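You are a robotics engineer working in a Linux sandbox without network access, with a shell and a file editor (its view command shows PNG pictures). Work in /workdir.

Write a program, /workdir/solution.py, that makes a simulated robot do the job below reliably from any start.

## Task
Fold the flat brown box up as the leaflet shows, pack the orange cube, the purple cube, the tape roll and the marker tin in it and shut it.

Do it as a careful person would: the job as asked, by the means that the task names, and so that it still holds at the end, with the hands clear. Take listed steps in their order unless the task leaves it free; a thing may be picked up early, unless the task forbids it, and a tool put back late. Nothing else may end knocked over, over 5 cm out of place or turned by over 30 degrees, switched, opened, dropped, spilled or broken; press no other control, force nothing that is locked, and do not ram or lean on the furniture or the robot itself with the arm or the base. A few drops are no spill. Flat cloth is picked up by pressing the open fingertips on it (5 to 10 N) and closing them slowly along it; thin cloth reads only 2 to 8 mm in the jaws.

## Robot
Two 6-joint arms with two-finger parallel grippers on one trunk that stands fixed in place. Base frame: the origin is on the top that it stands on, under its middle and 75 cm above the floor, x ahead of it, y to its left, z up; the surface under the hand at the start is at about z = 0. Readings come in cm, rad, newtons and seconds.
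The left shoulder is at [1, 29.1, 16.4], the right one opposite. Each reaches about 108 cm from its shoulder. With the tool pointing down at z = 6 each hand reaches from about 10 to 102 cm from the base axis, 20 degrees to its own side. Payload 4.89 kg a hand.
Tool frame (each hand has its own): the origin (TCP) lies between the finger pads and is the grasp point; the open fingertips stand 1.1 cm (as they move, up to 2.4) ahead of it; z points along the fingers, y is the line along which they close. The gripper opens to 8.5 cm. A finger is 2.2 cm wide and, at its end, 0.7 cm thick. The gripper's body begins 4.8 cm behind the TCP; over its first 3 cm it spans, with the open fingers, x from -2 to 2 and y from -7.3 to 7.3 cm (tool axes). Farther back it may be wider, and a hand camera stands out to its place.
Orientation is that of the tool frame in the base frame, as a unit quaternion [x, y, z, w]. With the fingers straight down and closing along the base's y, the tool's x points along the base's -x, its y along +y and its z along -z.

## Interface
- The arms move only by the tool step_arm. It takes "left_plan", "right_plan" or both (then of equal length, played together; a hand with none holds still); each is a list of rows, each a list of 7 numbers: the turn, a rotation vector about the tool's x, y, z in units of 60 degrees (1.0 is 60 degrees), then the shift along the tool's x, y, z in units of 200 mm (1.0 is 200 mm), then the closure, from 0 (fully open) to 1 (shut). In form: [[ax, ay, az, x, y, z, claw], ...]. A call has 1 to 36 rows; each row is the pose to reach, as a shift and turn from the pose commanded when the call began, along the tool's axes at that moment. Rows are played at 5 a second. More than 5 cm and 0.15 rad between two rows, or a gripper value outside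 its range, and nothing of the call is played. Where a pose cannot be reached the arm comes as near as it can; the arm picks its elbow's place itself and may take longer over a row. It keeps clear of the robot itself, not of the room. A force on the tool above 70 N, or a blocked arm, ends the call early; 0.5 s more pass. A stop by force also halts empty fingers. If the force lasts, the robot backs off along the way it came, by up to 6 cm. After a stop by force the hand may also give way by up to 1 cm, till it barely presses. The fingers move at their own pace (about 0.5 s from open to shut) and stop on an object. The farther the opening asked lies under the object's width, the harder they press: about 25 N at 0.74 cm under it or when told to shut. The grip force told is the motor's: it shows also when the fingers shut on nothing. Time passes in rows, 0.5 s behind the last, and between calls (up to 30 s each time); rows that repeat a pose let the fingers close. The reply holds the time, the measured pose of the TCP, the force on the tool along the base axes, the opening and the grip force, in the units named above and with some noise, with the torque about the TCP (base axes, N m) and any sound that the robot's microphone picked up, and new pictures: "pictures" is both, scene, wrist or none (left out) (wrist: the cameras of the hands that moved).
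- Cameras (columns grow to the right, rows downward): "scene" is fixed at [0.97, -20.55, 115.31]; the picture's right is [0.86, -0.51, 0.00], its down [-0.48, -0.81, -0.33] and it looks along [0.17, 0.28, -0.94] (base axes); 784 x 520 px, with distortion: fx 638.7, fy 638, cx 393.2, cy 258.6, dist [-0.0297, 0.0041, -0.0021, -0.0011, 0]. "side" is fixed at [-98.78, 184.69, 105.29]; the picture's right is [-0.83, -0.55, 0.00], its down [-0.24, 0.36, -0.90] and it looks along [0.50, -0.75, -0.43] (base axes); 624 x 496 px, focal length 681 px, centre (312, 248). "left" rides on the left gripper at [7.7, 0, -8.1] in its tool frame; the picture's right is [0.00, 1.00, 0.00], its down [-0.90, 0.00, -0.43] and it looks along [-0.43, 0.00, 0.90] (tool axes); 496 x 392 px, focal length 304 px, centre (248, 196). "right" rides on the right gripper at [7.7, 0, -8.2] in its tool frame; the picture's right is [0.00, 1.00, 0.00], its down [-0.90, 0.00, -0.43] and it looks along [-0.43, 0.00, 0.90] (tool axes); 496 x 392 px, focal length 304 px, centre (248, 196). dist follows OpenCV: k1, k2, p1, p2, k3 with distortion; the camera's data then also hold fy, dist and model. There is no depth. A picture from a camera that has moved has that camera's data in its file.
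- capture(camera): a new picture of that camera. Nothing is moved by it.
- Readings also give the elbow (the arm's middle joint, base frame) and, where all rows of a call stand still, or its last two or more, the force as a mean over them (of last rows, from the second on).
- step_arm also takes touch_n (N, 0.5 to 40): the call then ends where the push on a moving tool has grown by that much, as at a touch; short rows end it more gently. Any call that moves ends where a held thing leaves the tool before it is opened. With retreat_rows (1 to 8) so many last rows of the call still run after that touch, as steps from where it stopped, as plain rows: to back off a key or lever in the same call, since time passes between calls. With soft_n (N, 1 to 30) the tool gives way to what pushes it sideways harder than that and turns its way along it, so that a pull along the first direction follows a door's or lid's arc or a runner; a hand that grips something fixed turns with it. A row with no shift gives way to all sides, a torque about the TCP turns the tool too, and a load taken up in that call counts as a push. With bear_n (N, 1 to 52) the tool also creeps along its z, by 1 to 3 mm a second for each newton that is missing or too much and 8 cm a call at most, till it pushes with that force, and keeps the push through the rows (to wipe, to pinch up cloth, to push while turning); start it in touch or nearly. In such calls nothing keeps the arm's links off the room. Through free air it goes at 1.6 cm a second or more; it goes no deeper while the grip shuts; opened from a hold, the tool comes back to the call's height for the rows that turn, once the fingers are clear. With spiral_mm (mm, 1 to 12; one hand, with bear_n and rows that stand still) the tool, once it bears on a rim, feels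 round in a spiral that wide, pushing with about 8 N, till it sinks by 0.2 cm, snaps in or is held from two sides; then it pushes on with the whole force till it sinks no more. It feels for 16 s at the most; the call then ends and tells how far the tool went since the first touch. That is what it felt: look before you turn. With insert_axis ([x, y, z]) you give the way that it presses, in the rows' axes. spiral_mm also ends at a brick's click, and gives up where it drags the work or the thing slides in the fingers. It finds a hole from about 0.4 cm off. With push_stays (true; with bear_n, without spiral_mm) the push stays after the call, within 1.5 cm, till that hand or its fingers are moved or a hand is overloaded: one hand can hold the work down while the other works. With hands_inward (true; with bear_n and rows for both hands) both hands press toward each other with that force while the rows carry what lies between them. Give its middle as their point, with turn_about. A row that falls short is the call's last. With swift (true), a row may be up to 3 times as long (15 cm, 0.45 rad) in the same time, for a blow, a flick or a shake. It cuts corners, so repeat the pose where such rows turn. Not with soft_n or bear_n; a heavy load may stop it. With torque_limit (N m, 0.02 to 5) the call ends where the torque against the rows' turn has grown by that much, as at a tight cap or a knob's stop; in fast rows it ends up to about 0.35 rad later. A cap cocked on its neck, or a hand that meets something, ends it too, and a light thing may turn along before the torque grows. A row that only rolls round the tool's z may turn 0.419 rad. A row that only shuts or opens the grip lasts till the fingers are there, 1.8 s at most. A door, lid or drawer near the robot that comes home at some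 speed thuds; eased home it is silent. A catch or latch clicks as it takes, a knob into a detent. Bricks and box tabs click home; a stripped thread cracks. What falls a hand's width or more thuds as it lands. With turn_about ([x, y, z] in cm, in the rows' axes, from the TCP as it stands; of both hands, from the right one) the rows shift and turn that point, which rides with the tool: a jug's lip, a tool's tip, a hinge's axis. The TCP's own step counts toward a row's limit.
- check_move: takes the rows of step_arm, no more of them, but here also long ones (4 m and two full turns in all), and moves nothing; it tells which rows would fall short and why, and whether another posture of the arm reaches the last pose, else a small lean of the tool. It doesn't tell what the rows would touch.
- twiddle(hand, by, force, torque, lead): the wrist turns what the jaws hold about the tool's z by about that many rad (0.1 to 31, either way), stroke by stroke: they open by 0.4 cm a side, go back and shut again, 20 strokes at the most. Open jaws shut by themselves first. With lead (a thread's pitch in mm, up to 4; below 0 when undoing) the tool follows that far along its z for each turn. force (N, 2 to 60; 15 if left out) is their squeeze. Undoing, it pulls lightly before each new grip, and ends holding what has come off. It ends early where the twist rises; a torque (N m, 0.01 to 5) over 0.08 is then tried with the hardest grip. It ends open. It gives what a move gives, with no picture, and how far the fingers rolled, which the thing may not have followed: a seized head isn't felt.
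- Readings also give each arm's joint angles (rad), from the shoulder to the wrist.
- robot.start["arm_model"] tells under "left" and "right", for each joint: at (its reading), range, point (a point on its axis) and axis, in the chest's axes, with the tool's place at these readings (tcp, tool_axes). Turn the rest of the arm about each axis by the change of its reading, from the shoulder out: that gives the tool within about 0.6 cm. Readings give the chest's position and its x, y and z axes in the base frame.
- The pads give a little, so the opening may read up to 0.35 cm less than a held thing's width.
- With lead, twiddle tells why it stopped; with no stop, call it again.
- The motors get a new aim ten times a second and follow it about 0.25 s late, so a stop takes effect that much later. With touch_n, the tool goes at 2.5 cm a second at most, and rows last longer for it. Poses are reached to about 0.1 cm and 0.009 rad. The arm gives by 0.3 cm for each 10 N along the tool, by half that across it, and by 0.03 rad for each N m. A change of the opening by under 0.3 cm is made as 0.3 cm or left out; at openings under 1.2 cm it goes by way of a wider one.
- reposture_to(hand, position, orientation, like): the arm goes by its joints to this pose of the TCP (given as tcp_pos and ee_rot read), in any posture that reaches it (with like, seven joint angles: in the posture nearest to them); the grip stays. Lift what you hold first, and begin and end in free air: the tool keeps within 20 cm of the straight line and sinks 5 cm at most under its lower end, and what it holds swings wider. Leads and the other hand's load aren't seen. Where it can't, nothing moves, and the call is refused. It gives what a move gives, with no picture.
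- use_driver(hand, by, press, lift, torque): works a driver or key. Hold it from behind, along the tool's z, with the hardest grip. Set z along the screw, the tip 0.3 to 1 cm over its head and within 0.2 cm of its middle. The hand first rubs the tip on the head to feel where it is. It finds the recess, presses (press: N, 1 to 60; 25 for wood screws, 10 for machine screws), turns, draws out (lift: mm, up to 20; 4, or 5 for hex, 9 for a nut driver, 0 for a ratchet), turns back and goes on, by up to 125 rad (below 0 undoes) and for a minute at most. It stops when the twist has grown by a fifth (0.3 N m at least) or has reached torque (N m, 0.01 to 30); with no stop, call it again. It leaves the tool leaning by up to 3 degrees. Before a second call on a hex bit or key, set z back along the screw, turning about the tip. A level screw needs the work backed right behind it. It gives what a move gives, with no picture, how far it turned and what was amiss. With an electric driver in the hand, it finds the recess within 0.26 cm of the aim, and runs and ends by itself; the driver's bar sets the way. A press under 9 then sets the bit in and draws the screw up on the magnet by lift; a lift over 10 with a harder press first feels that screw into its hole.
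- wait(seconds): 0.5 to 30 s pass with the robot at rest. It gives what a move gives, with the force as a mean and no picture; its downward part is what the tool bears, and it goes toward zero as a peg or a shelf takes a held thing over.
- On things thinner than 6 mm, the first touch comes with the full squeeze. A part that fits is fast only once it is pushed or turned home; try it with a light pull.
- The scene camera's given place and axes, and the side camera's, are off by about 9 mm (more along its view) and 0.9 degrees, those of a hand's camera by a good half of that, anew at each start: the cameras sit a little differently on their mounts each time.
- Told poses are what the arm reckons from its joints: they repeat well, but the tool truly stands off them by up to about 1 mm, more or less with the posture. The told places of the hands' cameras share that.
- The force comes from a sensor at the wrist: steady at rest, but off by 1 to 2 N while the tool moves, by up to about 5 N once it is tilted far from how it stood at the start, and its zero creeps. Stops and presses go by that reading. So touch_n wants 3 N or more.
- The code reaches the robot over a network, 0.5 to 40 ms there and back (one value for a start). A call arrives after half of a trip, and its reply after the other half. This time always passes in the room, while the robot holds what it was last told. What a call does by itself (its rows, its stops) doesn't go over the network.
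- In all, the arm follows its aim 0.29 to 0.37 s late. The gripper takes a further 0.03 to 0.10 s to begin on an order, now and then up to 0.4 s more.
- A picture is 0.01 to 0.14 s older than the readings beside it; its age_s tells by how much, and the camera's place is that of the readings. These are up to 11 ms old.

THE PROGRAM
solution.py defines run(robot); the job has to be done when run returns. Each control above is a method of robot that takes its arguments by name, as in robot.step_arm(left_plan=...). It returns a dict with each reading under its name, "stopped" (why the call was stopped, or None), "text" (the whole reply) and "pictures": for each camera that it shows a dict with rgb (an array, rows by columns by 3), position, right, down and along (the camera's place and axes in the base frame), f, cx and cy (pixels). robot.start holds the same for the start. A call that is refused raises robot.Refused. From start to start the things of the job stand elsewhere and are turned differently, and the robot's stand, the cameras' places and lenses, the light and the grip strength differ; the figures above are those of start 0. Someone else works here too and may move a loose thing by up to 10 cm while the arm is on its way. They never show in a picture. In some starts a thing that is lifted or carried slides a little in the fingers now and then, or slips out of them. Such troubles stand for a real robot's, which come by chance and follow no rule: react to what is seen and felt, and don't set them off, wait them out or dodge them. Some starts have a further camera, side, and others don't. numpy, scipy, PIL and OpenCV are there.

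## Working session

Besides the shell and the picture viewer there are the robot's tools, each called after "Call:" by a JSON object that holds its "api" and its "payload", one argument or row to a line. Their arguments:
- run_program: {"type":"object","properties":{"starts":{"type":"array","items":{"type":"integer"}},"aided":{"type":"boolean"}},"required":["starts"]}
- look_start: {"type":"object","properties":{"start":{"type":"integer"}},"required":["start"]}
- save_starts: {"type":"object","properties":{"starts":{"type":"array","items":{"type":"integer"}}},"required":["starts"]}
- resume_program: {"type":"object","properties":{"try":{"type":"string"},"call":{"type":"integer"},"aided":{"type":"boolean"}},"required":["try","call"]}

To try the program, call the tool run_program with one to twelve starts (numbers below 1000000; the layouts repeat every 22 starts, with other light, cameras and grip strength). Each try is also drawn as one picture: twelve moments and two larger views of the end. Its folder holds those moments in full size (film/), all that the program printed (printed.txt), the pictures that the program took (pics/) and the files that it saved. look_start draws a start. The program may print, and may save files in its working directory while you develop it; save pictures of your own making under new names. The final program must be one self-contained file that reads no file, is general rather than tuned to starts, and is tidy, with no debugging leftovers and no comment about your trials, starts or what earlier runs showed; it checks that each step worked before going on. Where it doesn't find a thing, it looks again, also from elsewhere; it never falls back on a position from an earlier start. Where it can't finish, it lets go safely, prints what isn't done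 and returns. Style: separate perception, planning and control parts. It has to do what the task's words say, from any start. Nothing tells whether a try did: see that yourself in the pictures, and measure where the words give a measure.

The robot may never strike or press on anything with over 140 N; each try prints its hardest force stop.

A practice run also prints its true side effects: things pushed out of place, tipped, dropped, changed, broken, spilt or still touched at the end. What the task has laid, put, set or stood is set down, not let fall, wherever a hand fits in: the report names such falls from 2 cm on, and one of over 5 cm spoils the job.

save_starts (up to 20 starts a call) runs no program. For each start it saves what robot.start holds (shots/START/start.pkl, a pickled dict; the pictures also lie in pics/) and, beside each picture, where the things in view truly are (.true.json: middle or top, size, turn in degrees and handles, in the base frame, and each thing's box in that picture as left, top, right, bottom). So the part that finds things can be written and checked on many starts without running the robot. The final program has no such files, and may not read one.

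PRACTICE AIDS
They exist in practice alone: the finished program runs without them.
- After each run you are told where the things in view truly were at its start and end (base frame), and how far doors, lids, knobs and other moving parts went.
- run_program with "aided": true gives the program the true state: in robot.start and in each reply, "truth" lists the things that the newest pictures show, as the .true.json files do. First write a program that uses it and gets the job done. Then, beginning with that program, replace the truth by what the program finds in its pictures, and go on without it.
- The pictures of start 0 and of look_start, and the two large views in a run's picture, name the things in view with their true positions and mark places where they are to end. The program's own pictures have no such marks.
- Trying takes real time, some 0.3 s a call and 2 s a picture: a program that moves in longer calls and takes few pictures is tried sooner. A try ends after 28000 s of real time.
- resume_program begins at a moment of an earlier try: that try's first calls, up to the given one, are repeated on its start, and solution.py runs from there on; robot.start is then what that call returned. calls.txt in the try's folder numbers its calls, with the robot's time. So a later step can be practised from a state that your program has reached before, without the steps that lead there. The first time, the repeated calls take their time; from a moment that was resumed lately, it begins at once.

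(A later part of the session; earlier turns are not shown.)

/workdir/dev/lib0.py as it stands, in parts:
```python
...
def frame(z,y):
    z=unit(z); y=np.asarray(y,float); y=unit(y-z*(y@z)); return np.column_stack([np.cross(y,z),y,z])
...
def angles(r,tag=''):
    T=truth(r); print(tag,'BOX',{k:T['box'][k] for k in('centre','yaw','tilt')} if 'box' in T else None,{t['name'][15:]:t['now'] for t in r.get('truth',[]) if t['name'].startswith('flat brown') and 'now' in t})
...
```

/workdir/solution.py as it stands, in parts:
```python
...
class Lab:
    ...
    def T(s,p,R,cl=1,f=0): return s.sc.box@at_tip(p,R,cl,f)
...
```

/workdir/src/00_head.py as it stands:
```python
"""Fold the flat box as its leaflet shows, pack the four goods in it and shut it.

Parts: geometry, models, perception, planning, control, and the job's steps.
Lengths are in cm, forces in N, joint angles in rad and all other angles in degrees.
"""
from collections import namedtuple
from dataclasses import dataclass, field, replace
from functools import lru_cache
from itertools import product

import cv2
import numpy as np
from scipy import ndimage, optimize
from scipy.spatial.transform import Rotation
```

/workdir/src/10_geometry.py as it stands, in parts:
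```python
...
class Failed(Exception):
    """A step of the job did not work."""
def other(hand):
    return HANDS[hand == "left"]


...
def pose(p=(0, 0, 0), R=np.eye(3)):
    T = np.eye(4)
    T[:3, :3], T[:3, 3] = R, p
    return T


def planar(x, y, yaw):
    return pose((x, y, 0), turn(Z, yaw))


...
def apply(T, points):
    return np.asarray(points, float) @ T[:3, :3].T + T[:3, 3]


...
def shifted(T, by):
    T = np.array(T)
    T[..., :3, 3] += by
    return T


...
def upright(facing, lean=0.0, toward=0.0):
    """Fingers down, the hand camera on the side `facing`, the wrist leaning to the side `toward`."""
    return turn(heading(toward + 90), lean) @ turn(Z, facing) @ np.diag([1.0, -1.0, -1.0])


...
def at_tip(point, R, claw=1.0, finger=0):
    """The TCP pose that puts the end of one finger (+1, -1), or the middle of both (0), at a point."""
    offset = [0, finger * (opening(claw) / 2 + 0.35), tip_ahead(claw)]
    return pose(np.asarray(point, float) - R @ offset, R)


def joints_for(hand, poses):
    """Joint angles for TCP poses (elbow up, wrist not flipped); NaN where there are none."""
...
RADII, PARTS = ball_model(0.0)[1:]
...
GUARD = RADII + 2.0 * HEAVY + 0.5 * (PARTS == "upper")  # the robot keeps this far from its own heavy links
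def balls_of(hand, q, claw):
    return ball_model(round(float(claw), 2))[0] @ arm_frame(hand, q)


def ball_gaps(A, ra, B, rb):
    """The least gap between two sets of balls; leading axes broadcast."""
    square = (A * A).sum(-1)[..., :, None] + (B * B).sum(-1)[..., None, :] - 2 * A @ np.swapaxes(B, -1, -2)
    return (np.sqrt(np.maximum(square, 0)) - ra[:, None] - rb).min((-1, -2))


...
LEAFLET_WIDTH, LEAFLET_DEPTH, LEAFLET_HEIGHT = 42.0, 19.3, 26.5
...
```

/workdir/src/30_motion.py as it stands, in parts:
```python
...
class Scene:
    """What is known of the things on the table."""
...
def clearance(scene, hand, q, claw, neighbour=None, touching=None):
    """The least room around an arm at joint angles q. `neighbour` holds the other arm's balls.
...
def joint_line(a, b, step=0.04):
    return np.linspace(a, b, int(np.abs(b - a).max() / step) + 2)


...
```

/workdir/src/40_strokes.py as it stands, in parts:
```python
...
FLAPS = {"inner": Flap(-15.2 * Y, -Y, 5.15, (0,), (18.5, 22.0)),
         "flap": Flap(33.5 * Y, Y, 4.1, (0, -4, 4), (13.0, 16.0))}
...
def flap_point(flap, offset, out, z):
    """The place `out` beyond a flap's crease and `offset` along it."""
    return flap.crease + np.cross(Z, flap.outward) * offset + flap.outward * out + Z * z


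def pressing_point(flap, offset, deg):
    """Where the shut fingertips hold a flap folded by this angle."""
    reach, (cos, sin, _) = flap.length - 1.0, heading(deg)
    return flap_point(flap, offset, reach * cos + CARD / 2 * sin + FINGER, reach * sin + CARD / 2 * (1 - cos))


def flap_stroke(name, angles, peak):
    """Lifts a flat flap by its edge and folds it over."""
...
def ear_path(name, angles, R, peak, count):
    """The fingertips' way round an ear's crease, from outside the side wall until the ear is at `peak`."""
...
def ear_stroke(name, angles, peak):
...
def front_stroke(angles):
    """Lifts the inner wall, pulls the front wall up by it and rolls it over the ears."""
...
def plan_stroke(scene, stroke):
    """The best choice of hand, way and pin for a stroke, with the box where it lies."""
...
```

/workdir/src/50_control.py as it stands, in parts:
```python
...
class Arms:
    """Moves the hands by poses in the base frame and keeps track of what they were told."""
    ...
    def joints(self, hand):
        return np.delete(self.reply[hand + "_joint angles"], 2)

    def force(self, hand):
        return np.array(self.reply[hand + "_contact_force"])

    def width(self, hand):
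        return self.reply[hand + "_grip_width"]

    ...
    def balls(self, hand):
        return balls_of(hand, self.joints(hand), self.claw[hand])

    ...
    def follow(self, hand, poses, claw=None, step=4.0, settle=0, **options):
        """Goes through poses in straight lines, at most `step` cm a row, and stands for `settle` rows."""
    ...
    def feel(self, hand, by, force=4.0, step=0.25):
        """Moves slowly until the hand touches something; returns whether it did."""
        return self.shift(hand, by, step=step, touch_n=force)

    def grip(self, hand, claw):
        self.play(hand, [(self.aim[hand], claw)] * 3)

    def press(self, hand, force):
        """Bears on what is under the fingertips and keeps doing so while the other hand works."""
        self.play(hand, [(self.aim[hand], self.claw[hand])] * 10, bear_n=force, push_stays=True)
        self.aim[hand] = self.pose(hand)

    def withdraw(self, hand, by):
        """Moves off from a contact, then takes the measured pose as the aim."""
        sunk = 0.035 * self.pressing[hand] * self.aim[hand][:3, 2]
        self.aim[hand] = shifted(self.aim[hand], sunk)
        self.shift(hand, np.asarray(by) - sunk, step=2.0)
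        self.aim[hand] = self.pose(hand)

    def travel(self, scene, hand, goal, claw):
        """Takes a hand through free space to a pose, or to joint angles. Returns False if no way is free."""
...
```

```bash
cd /workdir; cat > src/60_folder.py <<'EOF'
# ======================================================================================
# Control: the work on the box
# ======================================================================================
PARKING = np.array([[pan, lift, elbow, lift + elbow, np.pi / 2, 0.0] for pan in np.arange(-1.8, 1.1, 0.2)
                    for lift, elbow in ((-0.3, 1.75), (-0.5, 1.7), (0.1, 1.3))])


class Bench:
    """The two hands at the box. Points and orientations are given in the box's frame."""

    def __init__(self, arms, scene, eyes):
        self.arms, self.scene, self.eyes = arms, scene, eyes

    def tip(self, hand):
        return apply(np.linalg.inv(self.scene.box), self.arms.tip(hand))

    def direction(self, v):
        return self.scene.box[:3, :3] @ v

    def trace(self, hand, points, R, claw=1.0, finger=0, step=0.8, settle=0, **options):
        """Takes the fingertips through points."""
        claws = np.broadcast_to(claw, len(points))
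        poses = [self.scene.box @ at_tip(p, R, c, finger) for p, c in zip(points, claws)]
        return self.arms.follow(hand, poses, claws, step, settle, **options)

    def step_aside(self, hand, busy):
        """Parks a hand clear of `busy`, the balls of the other arm's coming poses."""
        self.release(hand)
        claw, busy = self.arms.claw[hand], np.reshape(busy, (-1, len(RADII), 3))
        room = np.min([clearance(self.scene, hand, PARKING, claw, balls) for balls in [*busy, self.arms.balls(other(hand))]], 0)
        effort = np.abs(PARKING - self.arms.joints(hand))[:, :3].sum(1)
        for i in np.argsort(effort - 2 * np.minimum(room, 4))[:6]:
            if room[i] > 0 and self.arms.travel(self.scene, hand, PARKING[i], claw):
                return
        raise Failed(f"the {hand} arm has no free way to step aside")

    def bring(self, hand, goal, claw, later=()):
        """Takes a hand to a pose in the base frame. The other arm makes room for it, and for `later` poses."""
        self.release(hand)
        busy = balls_of(hand, joints_for(hand, np.array([goal, *later])), claw)
        crowded = ball_gaps(busy, GUARD, self.arms.balls(other(hand)), GUARD).min() < 1.0
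        if not crowded and self.arms.travel(self.scene, hand, goal, claw):
            return
        self.step_aside(other(hand), busy)
        if not self.arms.travel(self.scene, hand, goal, claw):
            self.step_aside(other(hand), balls_of(hand, joint_line(self.arms.joints(hand), joints_for(hand, goal), 0.3), claw))
            if not self.arms.travel(self.scene, hand, goal, claw):
                raise Failed(f"the {hand} hand has no free way to its work")

    def release(self, hand):
        if self.arms.pressing[hand]:
            self.arms.withdraw(hand, 7 * Z)

    def pin(self, hand, target):
        """Presses the box down with the shut fingers."""
        target = self.scene.box @ target
        self.bring(hand, shifted(target, 7 * Z), 1.0, [target])
        self.arms.follow(hand, [shifted(target, 0.7 * Z)], step=2.0)
        if not self.arms.feel(hand, -1.5 * Z):
            raise Failed("there is nothing to press on")
        self.arms.press(hand, 40.0)

    def take_up(self, stroke):
        """Pins the box with one hand and brings the other to the start of the stroke."""
        plan = plan_stroke(self.scene, stroke)
        if plan.room <= 0:
            raise Failed(f"there is no room to work on the {stroke.panel}")
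        print('plan', stroke.panel, plan.hand, round(plan.room, 1), 'off', plan.way.offset, 'cost', round(plan.way.cost, 2), 'pin', plan.pin[:3, 3].round(1))
        self.release(plan.hand)
        self.pin(other(plan.hand), plan.pin)
        if not self.arms.travel(self.scene, plan.hand, self.scene.box @ plan.way.poses[0], 1.0):
            raise Failed(f"the {plan.hand} hand has no free way to the {stroke.panel}")
        self.eyes.check(self.scene, 'before')
        return plan.hand, plan.way

    def find_edge(self, hand, R, edge, outward):
        """Feels for the table beside a flat edge, then for the edge. Returns where the fingertips are then."""
        self.trace(hand, [edge + 1.4 * outward + 0.8 * Z], R, step=2.0)
        if not self.arms.feel(hand, -1.5 * Z) or not self.arms.feel(hand, self.direction(-1.7 * outward), 5.0, 0.15):
            raise Failed("the card's edge is not where it was seen")
        return self.tip(hand)

    def lift_flap(self, hand, way, name):
        """Bears on a flap's edge, so that friction takes it along, and swings it up past upright."""
        flap = FLAPS[name]
        edge = self.find_edge(hand, way.turn, flap_point(flap, way.offset, flap.length, 0), flap.outward)
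        middle, radius = edge - flap.length * flap.outward - 0.05 * Z, flap.length - 0.5
        arc = [middle + radius * (flap.outward * cos + Z * sin) for cos, sin, _ in map(heading, range(0, 101, 5))]
        self.trace(hand, arc[:1] * 2 + arc, way.turn)

    def fold_flap(self, hand, way, name, peak, hold):
        """Folds a raised flap on to `peak` and holds it there, since card sets while it is held."""
        flap = FLAPS[name]
        point = lambda deg: pressing_point(flap, way.offset, deg)
        self.trace(hand, [point(deg) for deg in np.linspace(100, peak, 7)], way.turn)
        self.arms.wait(hold)
        self.eyes.check(self.scene, 'peak', hand)
        clear = flap_point(flap, way.offset, 4.0 if name == "inner" else 3.0, flap.length - 1.0)
        self.trace(hand, [point(deg) for deg in (peak - 20, 100)] + [clear, clear + 5 * Z], way.turn, step=1.5)

    def fold_ear(self, hand, way, name, peak, hold):
        path = ear_path(name, self.scene.angles, way.turn, peak, 16)
        self.trace(hand, path[:1], way.turn, step=2.0)
        self.trace(hand, path[1:], way.turn)
        self.arms.wait(hold)
        self.eyes.check(self.scene, 'peak', hand)
        self.trace(hand, [*path[-2:7:-1], path[8] + 7 * Z], way.turn, step=1.5)

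    def pull_up_front(self, hand, R):
        """Takes the raised inner wall between the fingers and pulls the front wall up by it."""
        self.trace(hand, [(0, -16.2, 9), (0, -16.2, 2.3)], R, 0.25, step=2.0)
        self.trace(hand, [(0, -15.55, 2.3)], R, 1.0, step=0.15, settle=2)
        arc = [(0, -9.9 - 5.65 * cos, 2.3 + 5.65 * sin) for cos, sin, _ in map(heading, np.linspace(0, 91, 14))]
        self.trace(hand, arc, R)
        self.arms.wait(2.0)
        self.eyes.check(self.scene, 'front up', hand)
        self.trace(hand, [(0, -11.0, 7.8), (0, -12.5, 8), (0, -12.5, 13)], R, [1.0, 0.1, 0.1], step=1.0)

    def slide(self, hand, grip, places):
        """Takes a standing wall between the fingers and slides the box through places."""
        start = self.scene.box @ grip
        self.bring(hand, shifted(start, 6 * Z), 0.45, [place @ grip for place in places])
        self.arms.follow(hand, [start], step=2.0)
        self.arms.grip(hand, 1.0)
        self.arms.follow(hand, [place @ grip for place in places], step=1.5, settle=1)
        self.scene.box = places[-1]
        self.arms.grip(hand, 0.55)
        self.arms.withdraw(hand, 6 * Z)
EOF
python3 - <<'EOF'
p='/workdir/src/50_control.py'; s=open(p).read()
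s=s.replace('''    def press(self, hand, force):''','''    def wait(self, seconds):
        self.reply = self.robot.wait(seconds=seconds)

    def press(self, hand, force):''')
open(p,'w').write(s)
EOF
cat > dev/y_lib.py <<'EOF'
np.set_printoptions(precision=2,suppress=True,linewidth=200)
NAMES={'front wall':'front','wall top':'rim','inner wall':'inner','back wall':'back','lid flap':'flap','right lid wing':'right wing','left lid wing':'left wing'}
def short(n): return n.replace('right ','R').replace('left ','L').replace('front ear','FE').replace('back ear','BE')
def absorb(sc,r,seen=None):
    for t in r.get('truth',[]):
        n=t['name']
        if n=='flat brown box':
            sc.box=planar(*t['centre'][:2],t['yaw'])
            if seen is not None: seen['BOX']=(*t['centre'],t['yaw'],t['tilt'])
        elif n.startswith('flat brown') and 'now' in t:
            n=NAMES.get(n[15:],n[15:]); sc.angles[n]=t['now']
            if seen is not None: seen[short(n)]=t['now']
        elif n=='flat box leaflet': sc.leaflet=planar(*t['centre'][:2],t['yaw']+90)@pose([-LEAFLET_DEPTH/2,0,0])
        elif n=='goods tray': sc.tray=planar(*t['centre'][:2],t['yaw'])
class Truth:
    def __init__(s,robot,arms): s.r=robot; s.a=arms; s.last={}; s.cams='left right'
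    def check(s,sc,tag='',h=None,cams=None):
        seen={}; t=s.a.reply['text']
        for c in (cams or s.cams).split(): absorb(sc,s.r.capture(camera=c),seen)
        ch={k:v for k,v in seen.items() if (v!=s.last.get(k) if k=='BOX' else abs(v-s.last.get(k,0))>1.2)}; s.last.update(ch)
        print(tag,*((apply(np.linalg.inv(sc.box),s.a.tip(h)).round(1),'F',(sc.box[:3,:3].T@s.a.force(h)).round(1),'w',s.a.width(h)) if h else ()),*(f'{k}={v}' for k,v in sorted(ch.items())),*[l for l in t.split('\n') if 'sound' in l or 'click' in l or 'heard' in l])
def lab(robot,angles={},leaflet=None,box=None,tray=None,pressing=None):
    a=Arms(robot); sc=Scene(); sc.angles.update(angles)
    if leaflet: sc.leaflet=planar(*leaflet[:2],leaflet[2]+90)@pose([-LEAFLET_DEPTH/2,0,0])
    if box: sc.box=planar(*box)
    if tray: sc.tray=planar(*tray)
    if pressing: a.pressing[pressing]=40
    absorb(sc,robot.start); E=Truth(robot,a); E.last={short(k):v for k,v in angles.items()}
    return Bench(a,sc,E),a,sc,E
def do_flap(B,n,peak,hold):
    h,w=B.take_up(flap_stroke(n,B.scene.angles,peak)); B.lift_flap(h,w,n); B.fold_flap(h,w,n,peak,hold); B.eyes.check(B.scene,'free')
def do_ear(B,n,peak=145,hold=2.5):
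    h,w=B.take_up(ear_stroke(n,B.scene.angles,peak)); B.fold_ear(h,w,n,peak,hold); B.eyes.check(B.scene,'free')
EOF
cat > dev/mk.sh <<'EOF'
#!/bin/bash
cd /workdir; cat src/00_head.py src/10_geometry.py src/30_motion.py src/40_strokes.py src/50_control.py src/60_folder.py dev/y_lib.py dev/$1.py > solution.py; python3 -m py_compile solution.py
EOF
cat > dev/x4.py <<'EOF'
def run(robot):
    B,a,sc,E=lab(robot,{},(49.2,-23,-90),(22.2,-5.6,17))
    do_flap(B,'right side',152,6); do_flap(B,'left side',152,6)
    do_ear(B,'right front ear')
    B.slide('left',at_tip((9.4,3,2.5),upright(90)),[planar(25,-1,10),planar(27,2,0)]); E.check(sc,'slid')
    for n in ('left front ear','right back ear','left back ear'): do_ear(B,n)
    h,w=B.take_up(front_stroke(sc.angles)); B.lift_flap(h,w,'inner'); B.fold_flap(h,w,'inner',115,.5); E.check(sc,'free')
    B.pull_up_front(h,w.turn); E.check(sc,'free')
EOF
dev/mk.sh x4; grep -n "" runs/013_start11/calls.txt | sed -n 18,26p | tr '\n' ';'
```

```text
18:18 24.5 s step_arm;19:19 24.5 s capture;20:20 25.9 s step_arm;21:21 25.9 s capture;22:22 28.0 s step_arm;23:23 29.4 s step_arm;24:24 30.9 s step_arm;25:25 33.5 s step_arm;26:26 40.4 s step_arm;
```

```bash
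cd /workdir && ls && ls src dev && wc -l src/*.py dev/*.py && cat dev/x4.py && cat dev/y_lib.py
```

```text
__pycache__
dev
pics
runs
shots
solution.py
src
start0
view
dev:
feas.py
guard.py
kin.py
layouts.py
lib0.py
m.py
mk.sh
mont.py
ortho.py
t1.py
t2.py
t3.py
t4.py
t5.py
t6.py
t7.py
x1.py
x2.py
x3.py
x4.py
x_lib.py
y_lib.py

src:
00_head.py
10_geometry.py
30_motion.py
40_strokes.py
50_control.py
60_folder.py
   16 src/00_head.py
  304 src/10_geometry.py
  113 src/30_motion.py
  196 src/40_strokes.py
  111 src/50_control.py
  128 src/60_folder.py
   23 dev/feas.py
   20 dev/guard.py
   42 dev/kin.py
   44 dev/layouts.py
   95 dev/lib0.py
   12 dev/m.py
   21 dev/mont.py
   26 dev/ortho.py
   16 dev/t1.py
   29 dev/t2.py
   23 dev/t3.py
   23 dev/t4.py
   31 dev/t5.py
   18 dev/t6.py
   12 dev/t7.py
   19 dev/x1.py
   17 dev/x2.py
   32 dev/x3.py
    8 dev/x4.py
   74 dev/x_lib.py
   33 dev/y_lib.py
 1486 total
def run(robot):
    B,a,sc,E=lab(robot,{},(49.2,-23,-90),(22.2,-5.6,17))
    do_flap(B,'right side',152,6); do_flap(B,'left side',152,6)
    do_ear(B,'right front ear')
    B.slide('left',at_tip((9.4,3,2.5),upright(90)),[planar(25,-1,10),planar(27,2,0)]); E.check(sc,'slid')
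    for n in ('left front ear','right back ear','left back ear'): do_ear(B,n)
    h,w=B.take_up(front_stroke(sc.angles)); B.lift_flap(h,w,'inner'); B.fold_flap(h,w,'inner',115,.5); E.check(sc,'free')
    B.pull_up_front(h,w.turn); E.check(sc,'free')
np.set_printoptions(precision=2,suppress=True,linewidth=200)
NAMES={'front wall':'front','wall top':'rim','inner wall':'inner','back wall':'back','lid flap':'flap','right lid wing':'right wing','left lid wing':'left wing'}
def short(n): return n.replace('right ','R').replace('left ','L').replace('front ear','FE').replace('back ear','BE')
def absorb(sc,r,seen=None):
    for t in r.get('truth',[]):
        n=t['name']
        if n=='flat brown box':
            sc.box=planar(*t['centre'][:2],t['yaw'])
            if seen is not None: seen['BOX']=(*t['centre'],t['yaw'],t['tilt'])
        elif n.startswith('flat brown') and 'now' in t:
            n=NAMES.get(n[15:],n[15:]); sc.angles[n]=t['now']
            if seen is not None: seen[short(n)]=t['now']
        elif n=='flat box leaflet': sc.leaflet=planar(*t['centre'][:2],t['yaw']+90)@pose([-LEAFLET_DEPTH/2,0,0])
        elif n=='goods tray': sc.tray=planar(*t['centre'][:2],t['yaw'])
class Truth:
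    def __init__(s,robot,arms): s.r=robot; s.a=arms; s.last={}; s.cams='left right'
    def check(s,sc,tag='',h=None,cams=None):
        seen={}; t=s.a.reply['text']
        for c in (cams or s.cams).split(): absorb(sc,s.r.capture(camera=c),seen)
        ch={k:v for k,v in seen.items() if (v!=s.last.get(k) if k=='BOX' else abs(v-s.last.get(k,0))>1.2)}; s.last.update(ch)
        print(tag,*((apply(np.linalg.inv(sc.box),s.a.tip(h)).round(1),'F',(sc.box[:3,:3].T@s.a.force(h)).round(1),'w',s.a.width(h)) if h else ()),*(f'{k}={v}' for k,v in sorted(ch.items())),*[l for l in t.split('\n') if 'sound' in l or 'click' in l or 'heard' in l])
def lab(robot,angles={},leaflet=None,box=None,tray=None,pressing=None):
    a=Arms(robot); sc=Scene(); sc.angles.update(angles)
    if leaflet: sc.leaflet=planar(*leaflet[:2],leaflet[2]+90)@pose([-LEAFLET_DEPTH/2,0,0])
    if box: sc.box=planar(*box)
    if tray: sc.tray=planar(*tray)
    if pressing: a.pressing[pressing]=40
    absorb(sc,robot.start); E=Truth(robot,a); E.last={short(k):v for k,v in angles.items()}
    return Bench(a,sc,E),a,sc,E
def do_flap(B,n,peak,hold):
    h,w=B.take_up(flap_stroke(n,B.scene.angles,peak)); B.lift_flap(h,w,n); B.fold_flap(h,w,n,peak,hold); B.eyes.check(B.scene,'free')
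def do_ear(B,n,peak=145,hold=2.5):
    h,w=B.take_up(ear_stroke(n,B.scene.angles,peak)); B.fold_ear(h,w,n,peak,hold); B.eyes.check(B.scene,'free')
```

```bash
cd /workdir && cat src/00_head.py src/10_geometry.py
```

```text
"""Fold the flat box as its leaflet shows, pack the four goods in it and shut it.

Parts: geometry, models, perception, planning, control, and the job's steps.
Lengths are in cm, forces in N, joint angles in rad and all other angles in degrees.
"""
from collections import namedtuple
from dataclasses import dataclass, field, replace
from functools import lru_cache
from itertools import product

import cv2
import numpy as np
from scipy import ndimage, optimize
from scipy.spatial.transform import Rotation


# ======================================================================================
# Geometry
# ======================================================================================
X, Y, Z = np.eye(3)
HANDS = ("left", "right")


class Failed(Exception):
    """A step of the job did not work."""


def other(hand):
    return HANDS[hand == "left"]


def unit(v):
    v = np.asarray(v, float)
    return v / np.linalg.norm(v, axis=-1, keepdims=True)


def wrap(deg, period=360.0):
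    return (deg + period / 2) % period - period / 2


def heading(deg):
    return np.array([np.cos(np.radians(deg)), np.sin(np.radians(deg)), 0.0])


def turn(axis, deg):
    """Rotation matrix about a unit axis."""
    k = np.array([[0, -axis[2], axis[1]], [axis[2], 0, -axis[0]], [-axis[1], axis[0], 0]], float)
    a = np.radians(deg)
    return np.eye(3) + np.sin(a) * k + (1 - np.cos(a)) * k @ k


def pose(p=(0, 0, 0), R=np.eye(3)):
    T = np.eye(4)
    T[:3, :3], T[:3, 3] = R, p
    return T


def planar(x, y, yaw):
    return pose((x, y, 0), turn(Z, yaw))


def yaw_of(T):
    return np.degrees(np.arctan2(T[1, 0], T[0, 0]))


def hinge(point, axis, deg):
    R = turn(axis, deg)
    return pose(point - R @ point, R)


def apply(T, points):
    return np.asarray(points, float) @ T[:3, :3].T + T[:3, 3]


def apply_all(Ts, points):
    """The points under each of several transforms."""
    return points @ np.swapaxes(Ts[..., :3, :3], -1, -2) + Ts[..., None, :3, 3]


def shifted(T, by):
    T = np.array(T)
    T[..., :3, 3] += by
    return T


def blend(A, B, share):
    """The pose that lies this share of the way from A to B."""
    spin = Rotation.from_matrix(A[:3, :3].T @ B[:3, :3]).as_rotvec()
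    return pose(A[:3, 3] + share * (B - A)[:3, 3], A[:3, :3] @ Rotation.from_rotvec(share * spin).as_matrix())


def gap(A, B):
    """Distance (cm) and angle (rad) between two poses."""
    cos = (np.trace(A[:3, :3].T @ B[:3, :3]) - 1) / 2
    return np.linalg.norm((A - B)[:3, 3]), np.arccos(np.clip(cos, -1, 1))


def upright(facing, lean=0.0, toward=0.0):
    """Fingers down, the hand camera on the side `facing`, the wrist leaning to the side `toward`."""
    return turn(heading(toward + 90), lean) @ turn(Z, facing) @ np.diag([1.0, -1.0, -1.0])


# ======================================================================================
# Models: the arms
# ======================================================================================
MIRROR = {"left": -1.0, "right": 1.0}
SHOULDER = {"left": np.array([6.0, 42.0, 16.4]), "right": np.array([6.0, -42.0, 16.4])}
UPPER_ARM, FOREARM, WRIST_LINK, TOOL_LENGTH = 42.5, 39.2, 10.0, 24.2
SHOULDER_OUT, ELBOW_IN, WRIST_OUT = 13.8, 13.1, 12.7
JOINT_LOW = np.array([-2.9, -1.6, 0.3, -1.1, 0.35, -3.03])
JOINT_HIGH = np.array([2.9, 1.9, 2.76, 4.7, 2.8, 3.03])
FULL_OPENING = 8.5


def opening(claw):
    return FULL_OPENING * (1 - claw)


def claw_for(width):
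    return float(np.clip(1 - width / FULL_OPENING, 0, 1))


def tip_ahead(claw):
    """How far the fingertips stand ahead of the TCP."""
    return np.interp(claw, [0, 0.25, 0.5, 0.75, 1], [1.1, 1.7, 2.12, 2.33, 2.36])


def at_tip(point, R, claw=1.0, finger=0):
    """The TCP pose that puts the end of one finger (+1, -1), or the middle of both (0), at a point."""
    offset = [0, finger * (opening(claw) / 2 + 0.35), tip_ahead(claw)]
    return pose(np.asarray(point, float) - R @ offset, R)


def joints_for(hand, poses):
    """Joint angles for TCP poses (elbow up, wrist not flipped); NaN where there are none."""
    s, side_step = MIRROR[hand], SHOULDER_OUT - ELBOW_IN + WRIST_OUT
    x, t = poses[..., :3, 0], poses[..., :3, 2]
    r = poses[..., :3, 3] - TOOL_LENGTH * t - SHOULDER[hand]
    dot = lambda a, b: (a * b).sum(-1)
    with np.errstate(invalid="ignore"):
        phi = np.arctan2(r[..., 1], r[..., 0]) - s * np.arcsin(side_step / np.hypot(r[..., 0], r[..., 1]))
        phi = (phi + np.pi) % (2 * np.pi) - np.pi
        u = np.stack([np.cos(phi), np.sin(phi), 0 * phi], -1)
        psi = np.arctan2(-dot(t, u), -t[..., 2])
        d = u * np.cos(psi)[..., None] - Z * np.sin(psi)[..., None]
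        out, up = dot(r, u) - WRIST_LINK * np.cos(psi), r[..., 2] + WRIST_LINK * np.sin(psi)
        elbow = np.arccos((out ** 2 + up ** 2 - UPPER_ARM ** 2 - FOREARM ** 2) / (2 * UPPER_ARM * FOREARM))
        lift = np.arctan2(out, up) - np.arctan2(FOREARM * np.sin(elbow), UPPER_ARM + FOREARM * np.cos(elbow))
        bend = np.arccos(s * (t[..., 1] * u[..., 0] - t[..., 0] * u[..., 1]))
        roll = s * np.arctan2(dot(np.cross(-d, x), t), dot(-d, x))
    return np.stack([s * phi, lift, elbow, lift + elbow - psi, bend, roll], -1)


def arm_frame(hand, q):
    """The vectors that the arm's links run along: shoulder point, up, the joints' common axis, upper
    arm, forearm, wrist link, and the tool's x, y and z."""
    s = MIRROR[hand]
    sin, cos = (lambda a: np.sin(a)[..., None]), (lambda a: np.cos(a)[..., None])
    phi, fore, psi = s * q[..., 0], q[..., 1] + q[..., 2], q[..., 1] + q[..., 2] - q[..., 3]
    u, a = X * cos(phi) + Y * sin(phi), s * (Y * cos(phi) - X * sin(phi))
    d = u * cos(psi) - Z * sin(psi)
    t = a * cos(q[..., 4]) - (u * sin(psi) + Z * cos(psi)) * sin(q[..., 4])
    x = -d * cos(q[..., 5]) - s * np.cross(t, d) * sin(q[..., 5])
    return np.stack([SHOULDER[hand] + 0 * u, Z + 0 * u, a, u * sin(q[..., 1]) + Z * cos(q[..., 1]),
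                     u * sin(fore) + Z * cos(fore), d, x, np.cross(t, x), t], -2)


TCP_MIX = np.array([1, 0, SHOULDER_OUT - ELBOW_IN + WRIST_OUT, UPPER_ARM, FOREARM, WRIST_LINK, 0, 0, TOOL_LENGTH])


def tcp_for(hand, q):
    frame = arm_frame(hand, q)
    T = np.zeros(q.shape[:-1] + (4, 4))
    T[..., :3, :3], T[..., :3, 3], T[..., 3, 3] = np.swapaxes(frame[..., 6:, :], -1, -2), TCP_MIX @ frame, 1
    return T


@lru_cache(None)
def ball_model(claw):
    """The arm as balls: their middles as mixes of arm_frame's vectors, their radii and their parts."""
    inner, wrist = SHOULDER_OUT - ELBOW_IN, TCP_MIX[2]
    balls = [("base", 7.0, 1, z, 0, 0, 0, 0, 0, 0, 0) for z in (-11, -5, 1)]
    balls += [("shoulder", 6.0, 1, 0, a, 0, 0, 0, 0, 0, 0) for a in (7, 11.5, 15.8)]
    balls += [("upper", 5.0, 1, 0, SHOULDER_OUT, h, 0, 0, 0, 0, 0) for h in np.linspace(6, 38, 8)]
    balls += [("elbow", 5.7, 1, 0, a, UPPER_ARM, 0, 0, 0, 0, 0) for a in (2.5, 8.5, 14.5)]
    balls += [("fore", 4.0, 1, 0, inner, UPPER_ARM, h, 0, 0, 0, 0) for h in np.linspace(5, 35, 8)]
    balls += [("wrist", 4.1, 1, 0, inner + a, UPPER_ARM, FOREARM, 0, 0, 0, 0) for a in (-2, 2, 6, 10)]
    balls += [("wrist", 4.1, 1, 0, wrist, UPPER_ARM, FOREARM, d, 0, 0, 0) for d in (-1, 3, 7, 11)]
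    balls += [("wrist", 4.1, 1, 0, wrist, UPPER_ARM, FOREARM, WRIST_LINK, 0, 0, t) for t in (-2, 4)]
    half, tip, knuckle = opening(claw) / 2, tip_ahead(claw), 6.0 - claw
    hand = [("hand", 3.9, 0, 0, z) for z in (-16.5, -13.3, -10.3)]
    hand += [("hand", 1.9, 8.2, 0, -9.2), ("hand", 1.0, 5.5, 0, -10.5), ("hand", 1.9, -3.7, 0, -9.2),
             ("hand", 2.0, 0, 0, -6.6)]
    for s in (1, -1):
        hand += [("hand", 1.8, 0, s * knuckle, -6.6), ("hand", 2.0, 0, s * 2.8, -6.6),
                 ("hand", 1.6, 0, s * (half + 1.8 + knuckle) / 2, (tip - 11.8) / 2),
                 ("link", 1.6, 0, s * (half + 1.6), tip - 5.2),
                 ("pad", 1.1, 0, s * (half + 0.5), tip - 2.9), ("pad", 1.0, 0, s * (half + 0.4), tip - 1.0)]
    balls += [(part, r, *TCP_MIX[:6], x, y, TOOL_LENGTH + z) for part, r, x, y, z in hand]
    return np.array([b[2:] for b in balls], float), np.array([b[1] for b in balls]), np.array([b[0] for b in balls])


RADII, PARTS = ball_model(0.0)[1:]
HEAVY = np.isin(PARTS, ("base", "shoulder", "upper"))
GRIPPER = np.isin(PARTS, ("hand", "link", "pad"))
GUARD = RADII + 2.0 * HEAVY + 0.5 * (PARTS == "upper")  # the robot keeps this far from its own heavy links


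def balls_of(hand, q, claw):
    return ball_model(round(float(claw), 2))[0] @ arm_frame(hand, q)


def ball_gaps(A, ra, B, rb):
    """The least gap between two sets of balls; leading axes broadcast."""
    square = (A * A).sum(-1)[..., :, None] + (B * B).sum(-1)[..., None, :] - 2 * A @ np.swapaxes(B, -1, -2)
    return (np.sqrt(np.maximum(square, 0)) - ra[:, None] - rb).min((-1, -2))


POST = [((-0.5, 0, 0), (-0.5, 0, 1), 5.0), ((-9, 0, 9), (2.5, 0, 9), 3.0), ((0, 0, 10), (-24, 0, 100), 2.6)]
BASES = [((6, y, -9), (6, y, 16), 7.5) for y in (-42, 42)]


def rod_distance(points, rods):
    """Distance to the nearest of some round rods (two ends and a radius each)."""
    distances = []
    for a, b, radius in rods:
        offset, axis = points - np.array(a), np.subtract(b, a)
        offset = offset - np.clip(offset @ axis / (axis @ axis), 0, 1)[..., None] * axis
        distances.append(np.sqrt(np.einsum("...i,...i", offset, offset)) - radius)
    return np.min(distances, axis=0)


# ======================================================================================
# Models: the box, in its own frame (x to its right, y toward the lid, z up from the table)
# ======================================================================================
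CARD = 0.3


def mirrored(half):
    return list(half) + [(-x, y) for x, y in reversed(half)]


def box_panels():
    """Each panel's parent, a point on its crease, the crease's axis and its outline when flat."""
    panels = {
        "floor": (None, (0, 0), X, mirrored([(9.4, -9.9), (9.4, 9.9)])),
        "front": ("floor", (0, -9.9), -X, mirrored([(9.4, -14.9), (9.4, -9.9)])),
        "rim": ("front", (0, -14.9), -X, mirrored([(9.05, -15.55), (9.05, -14.9)])),
        "inner": ("rim", (0, -15.55), -X, mirrored([(8.8, -20.35), (9.05, -15.55)])),
        "back": ("floor", (0, 9.9), X, mirrored([(9.25, 9.9), (9.25, 15.0)])),
        "lid": ("back", (0, 15.0), X, mirrored([(9.0, 15.0), (9.0, 33.5)])),
        "flap": ("lid", (0, 33.5), X, mirrored([(8.4, 33.5), (7.35, 37.6)])),
    }
    for s, name in ((1, "right"), (-1, "left")):
        flip = lambda points, sy=1: [(s * x, sy * y) for x, y in points]
        ear = [(9.65, 9.55), (14.25, 9.55), (14.25, 13.6), (13.3, 15.4), (9.65, 15.4)]
        wing = [(9.0, 15.3), (10.4, 15.9), (12.1, 17.7), (13.2, 20.0), (13.2, 31.2), (9.0, 32.8)]
        panels[name + " side"] = ("floor", (9.4 * s, 0), -s * Y, flip([(9.4, -9.7), (14.4, -9.7), (14.4, 9.7), (9.4, 9.7)]))
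        panels[name + " front ear"] = (name + " side", (0, -9.55), -X, flip(ear, -1))
        panels[name + " back ear"] = (name + " side", (0, 9.55), X, flip(ear))
        panels[name + " wing"] = ("lid", (9.0 * s, 0), -s * Y, flip(wing))
    return {name: Panel(parent, np.array([*point, CARD / 2]), axis, np.array(outline))
            for name, (parent, point, axis, outline) in panels.items()}


Panel = namedtuple("Panel", "parent point axis outline")
PANELS = box_panels()


def panel_frame(name, angles):
    """The transform from the flat blank to where this panel is with the creases at these angles."""
    panel = PANELS[name]
    if panel.parent is None:
        return np.eye(4)
    return panel_frame(panel.parent, angles) @ hinge(panel.point, panel.axis, angles.get(name, 0.0))


def raised_blocks(angles):
    """The panels that are off the table, as blocks: (pose of the middle, half sizes)."""
    blocks = {}
    for name, panel in PANELS.items():
        low, high, frame = panel.outline.min(0), panel.outline.max(0), panel_frame(name, angles)
        if not np.allclose(frame, np.eye(4), atol=0.1):
            blocks[name] = frame @ pose([*(low + high) / 2, CARD / 2]), np.array([*(high - low) / 2, CARD / 2])
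    return blocks


def edge_points(outline, spacing, z):
    """Points along a closed outline."""
    corners = np.column_stack([outline, np.full(len(outline), z)])
    return np.concatenate([np.linspace(a, b, int(np.linalg.norm(b - a) / spacing) + 1, endpoint=False)
                           for a, b in zip(corners, np.roll(corners, -1, 0))])


def box_points(angles):
    return np.concatenate([apply(panel_frame(name, angles), edge_points(panel.outline, 4.0, CARD / 2))
                           for name, panel in PANELS.items()])


def block_distance(points, block):
    T, half = block
    over = np.abs((points - T[:3, 3]) @ T[:3, :3]) - half
    outside = np.maximum(over, 0)
    return np.sqrt(np.einsum("...i,...i", outside, outside)) + np.minimum(over.max(-1), 0)


# The leaflet's stand, in its own frame: x from the middle of its foot away from the reader.
LEAFLET_WIDTH, LEAFLET_DEPTH, LEAFLET_HEIGHT = 42.0, 19.3, 26.5
TRAY_SIZE, TRAY_FLOOR, TRAY_RIM = np.array([21.0, 24.0]), 0.4, 1.3


def leaflet_distance(points, leaflet):
    local = (points - leaflet[:3, 3]) @ leaflet[:3, :3]
    face = unit([-LEAFLET_HEIGHT, 0, LEAFLET_DEPTH])
    section = np.maximum.reduce([local @ face, -local[..., 0], local[..., 0] - LEAFLET_DEPTH,
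                                 local[..., 2] - LEAFLET_HEIGHT])
    beside = np.abs(local[..., 1]) - LEAFLET_WIDTH / 2
    return np.hypot(np.maximum(section, 0), np.maximum(beside, 0)) + np.minimum(np.maximum(section, beside), 0)
```

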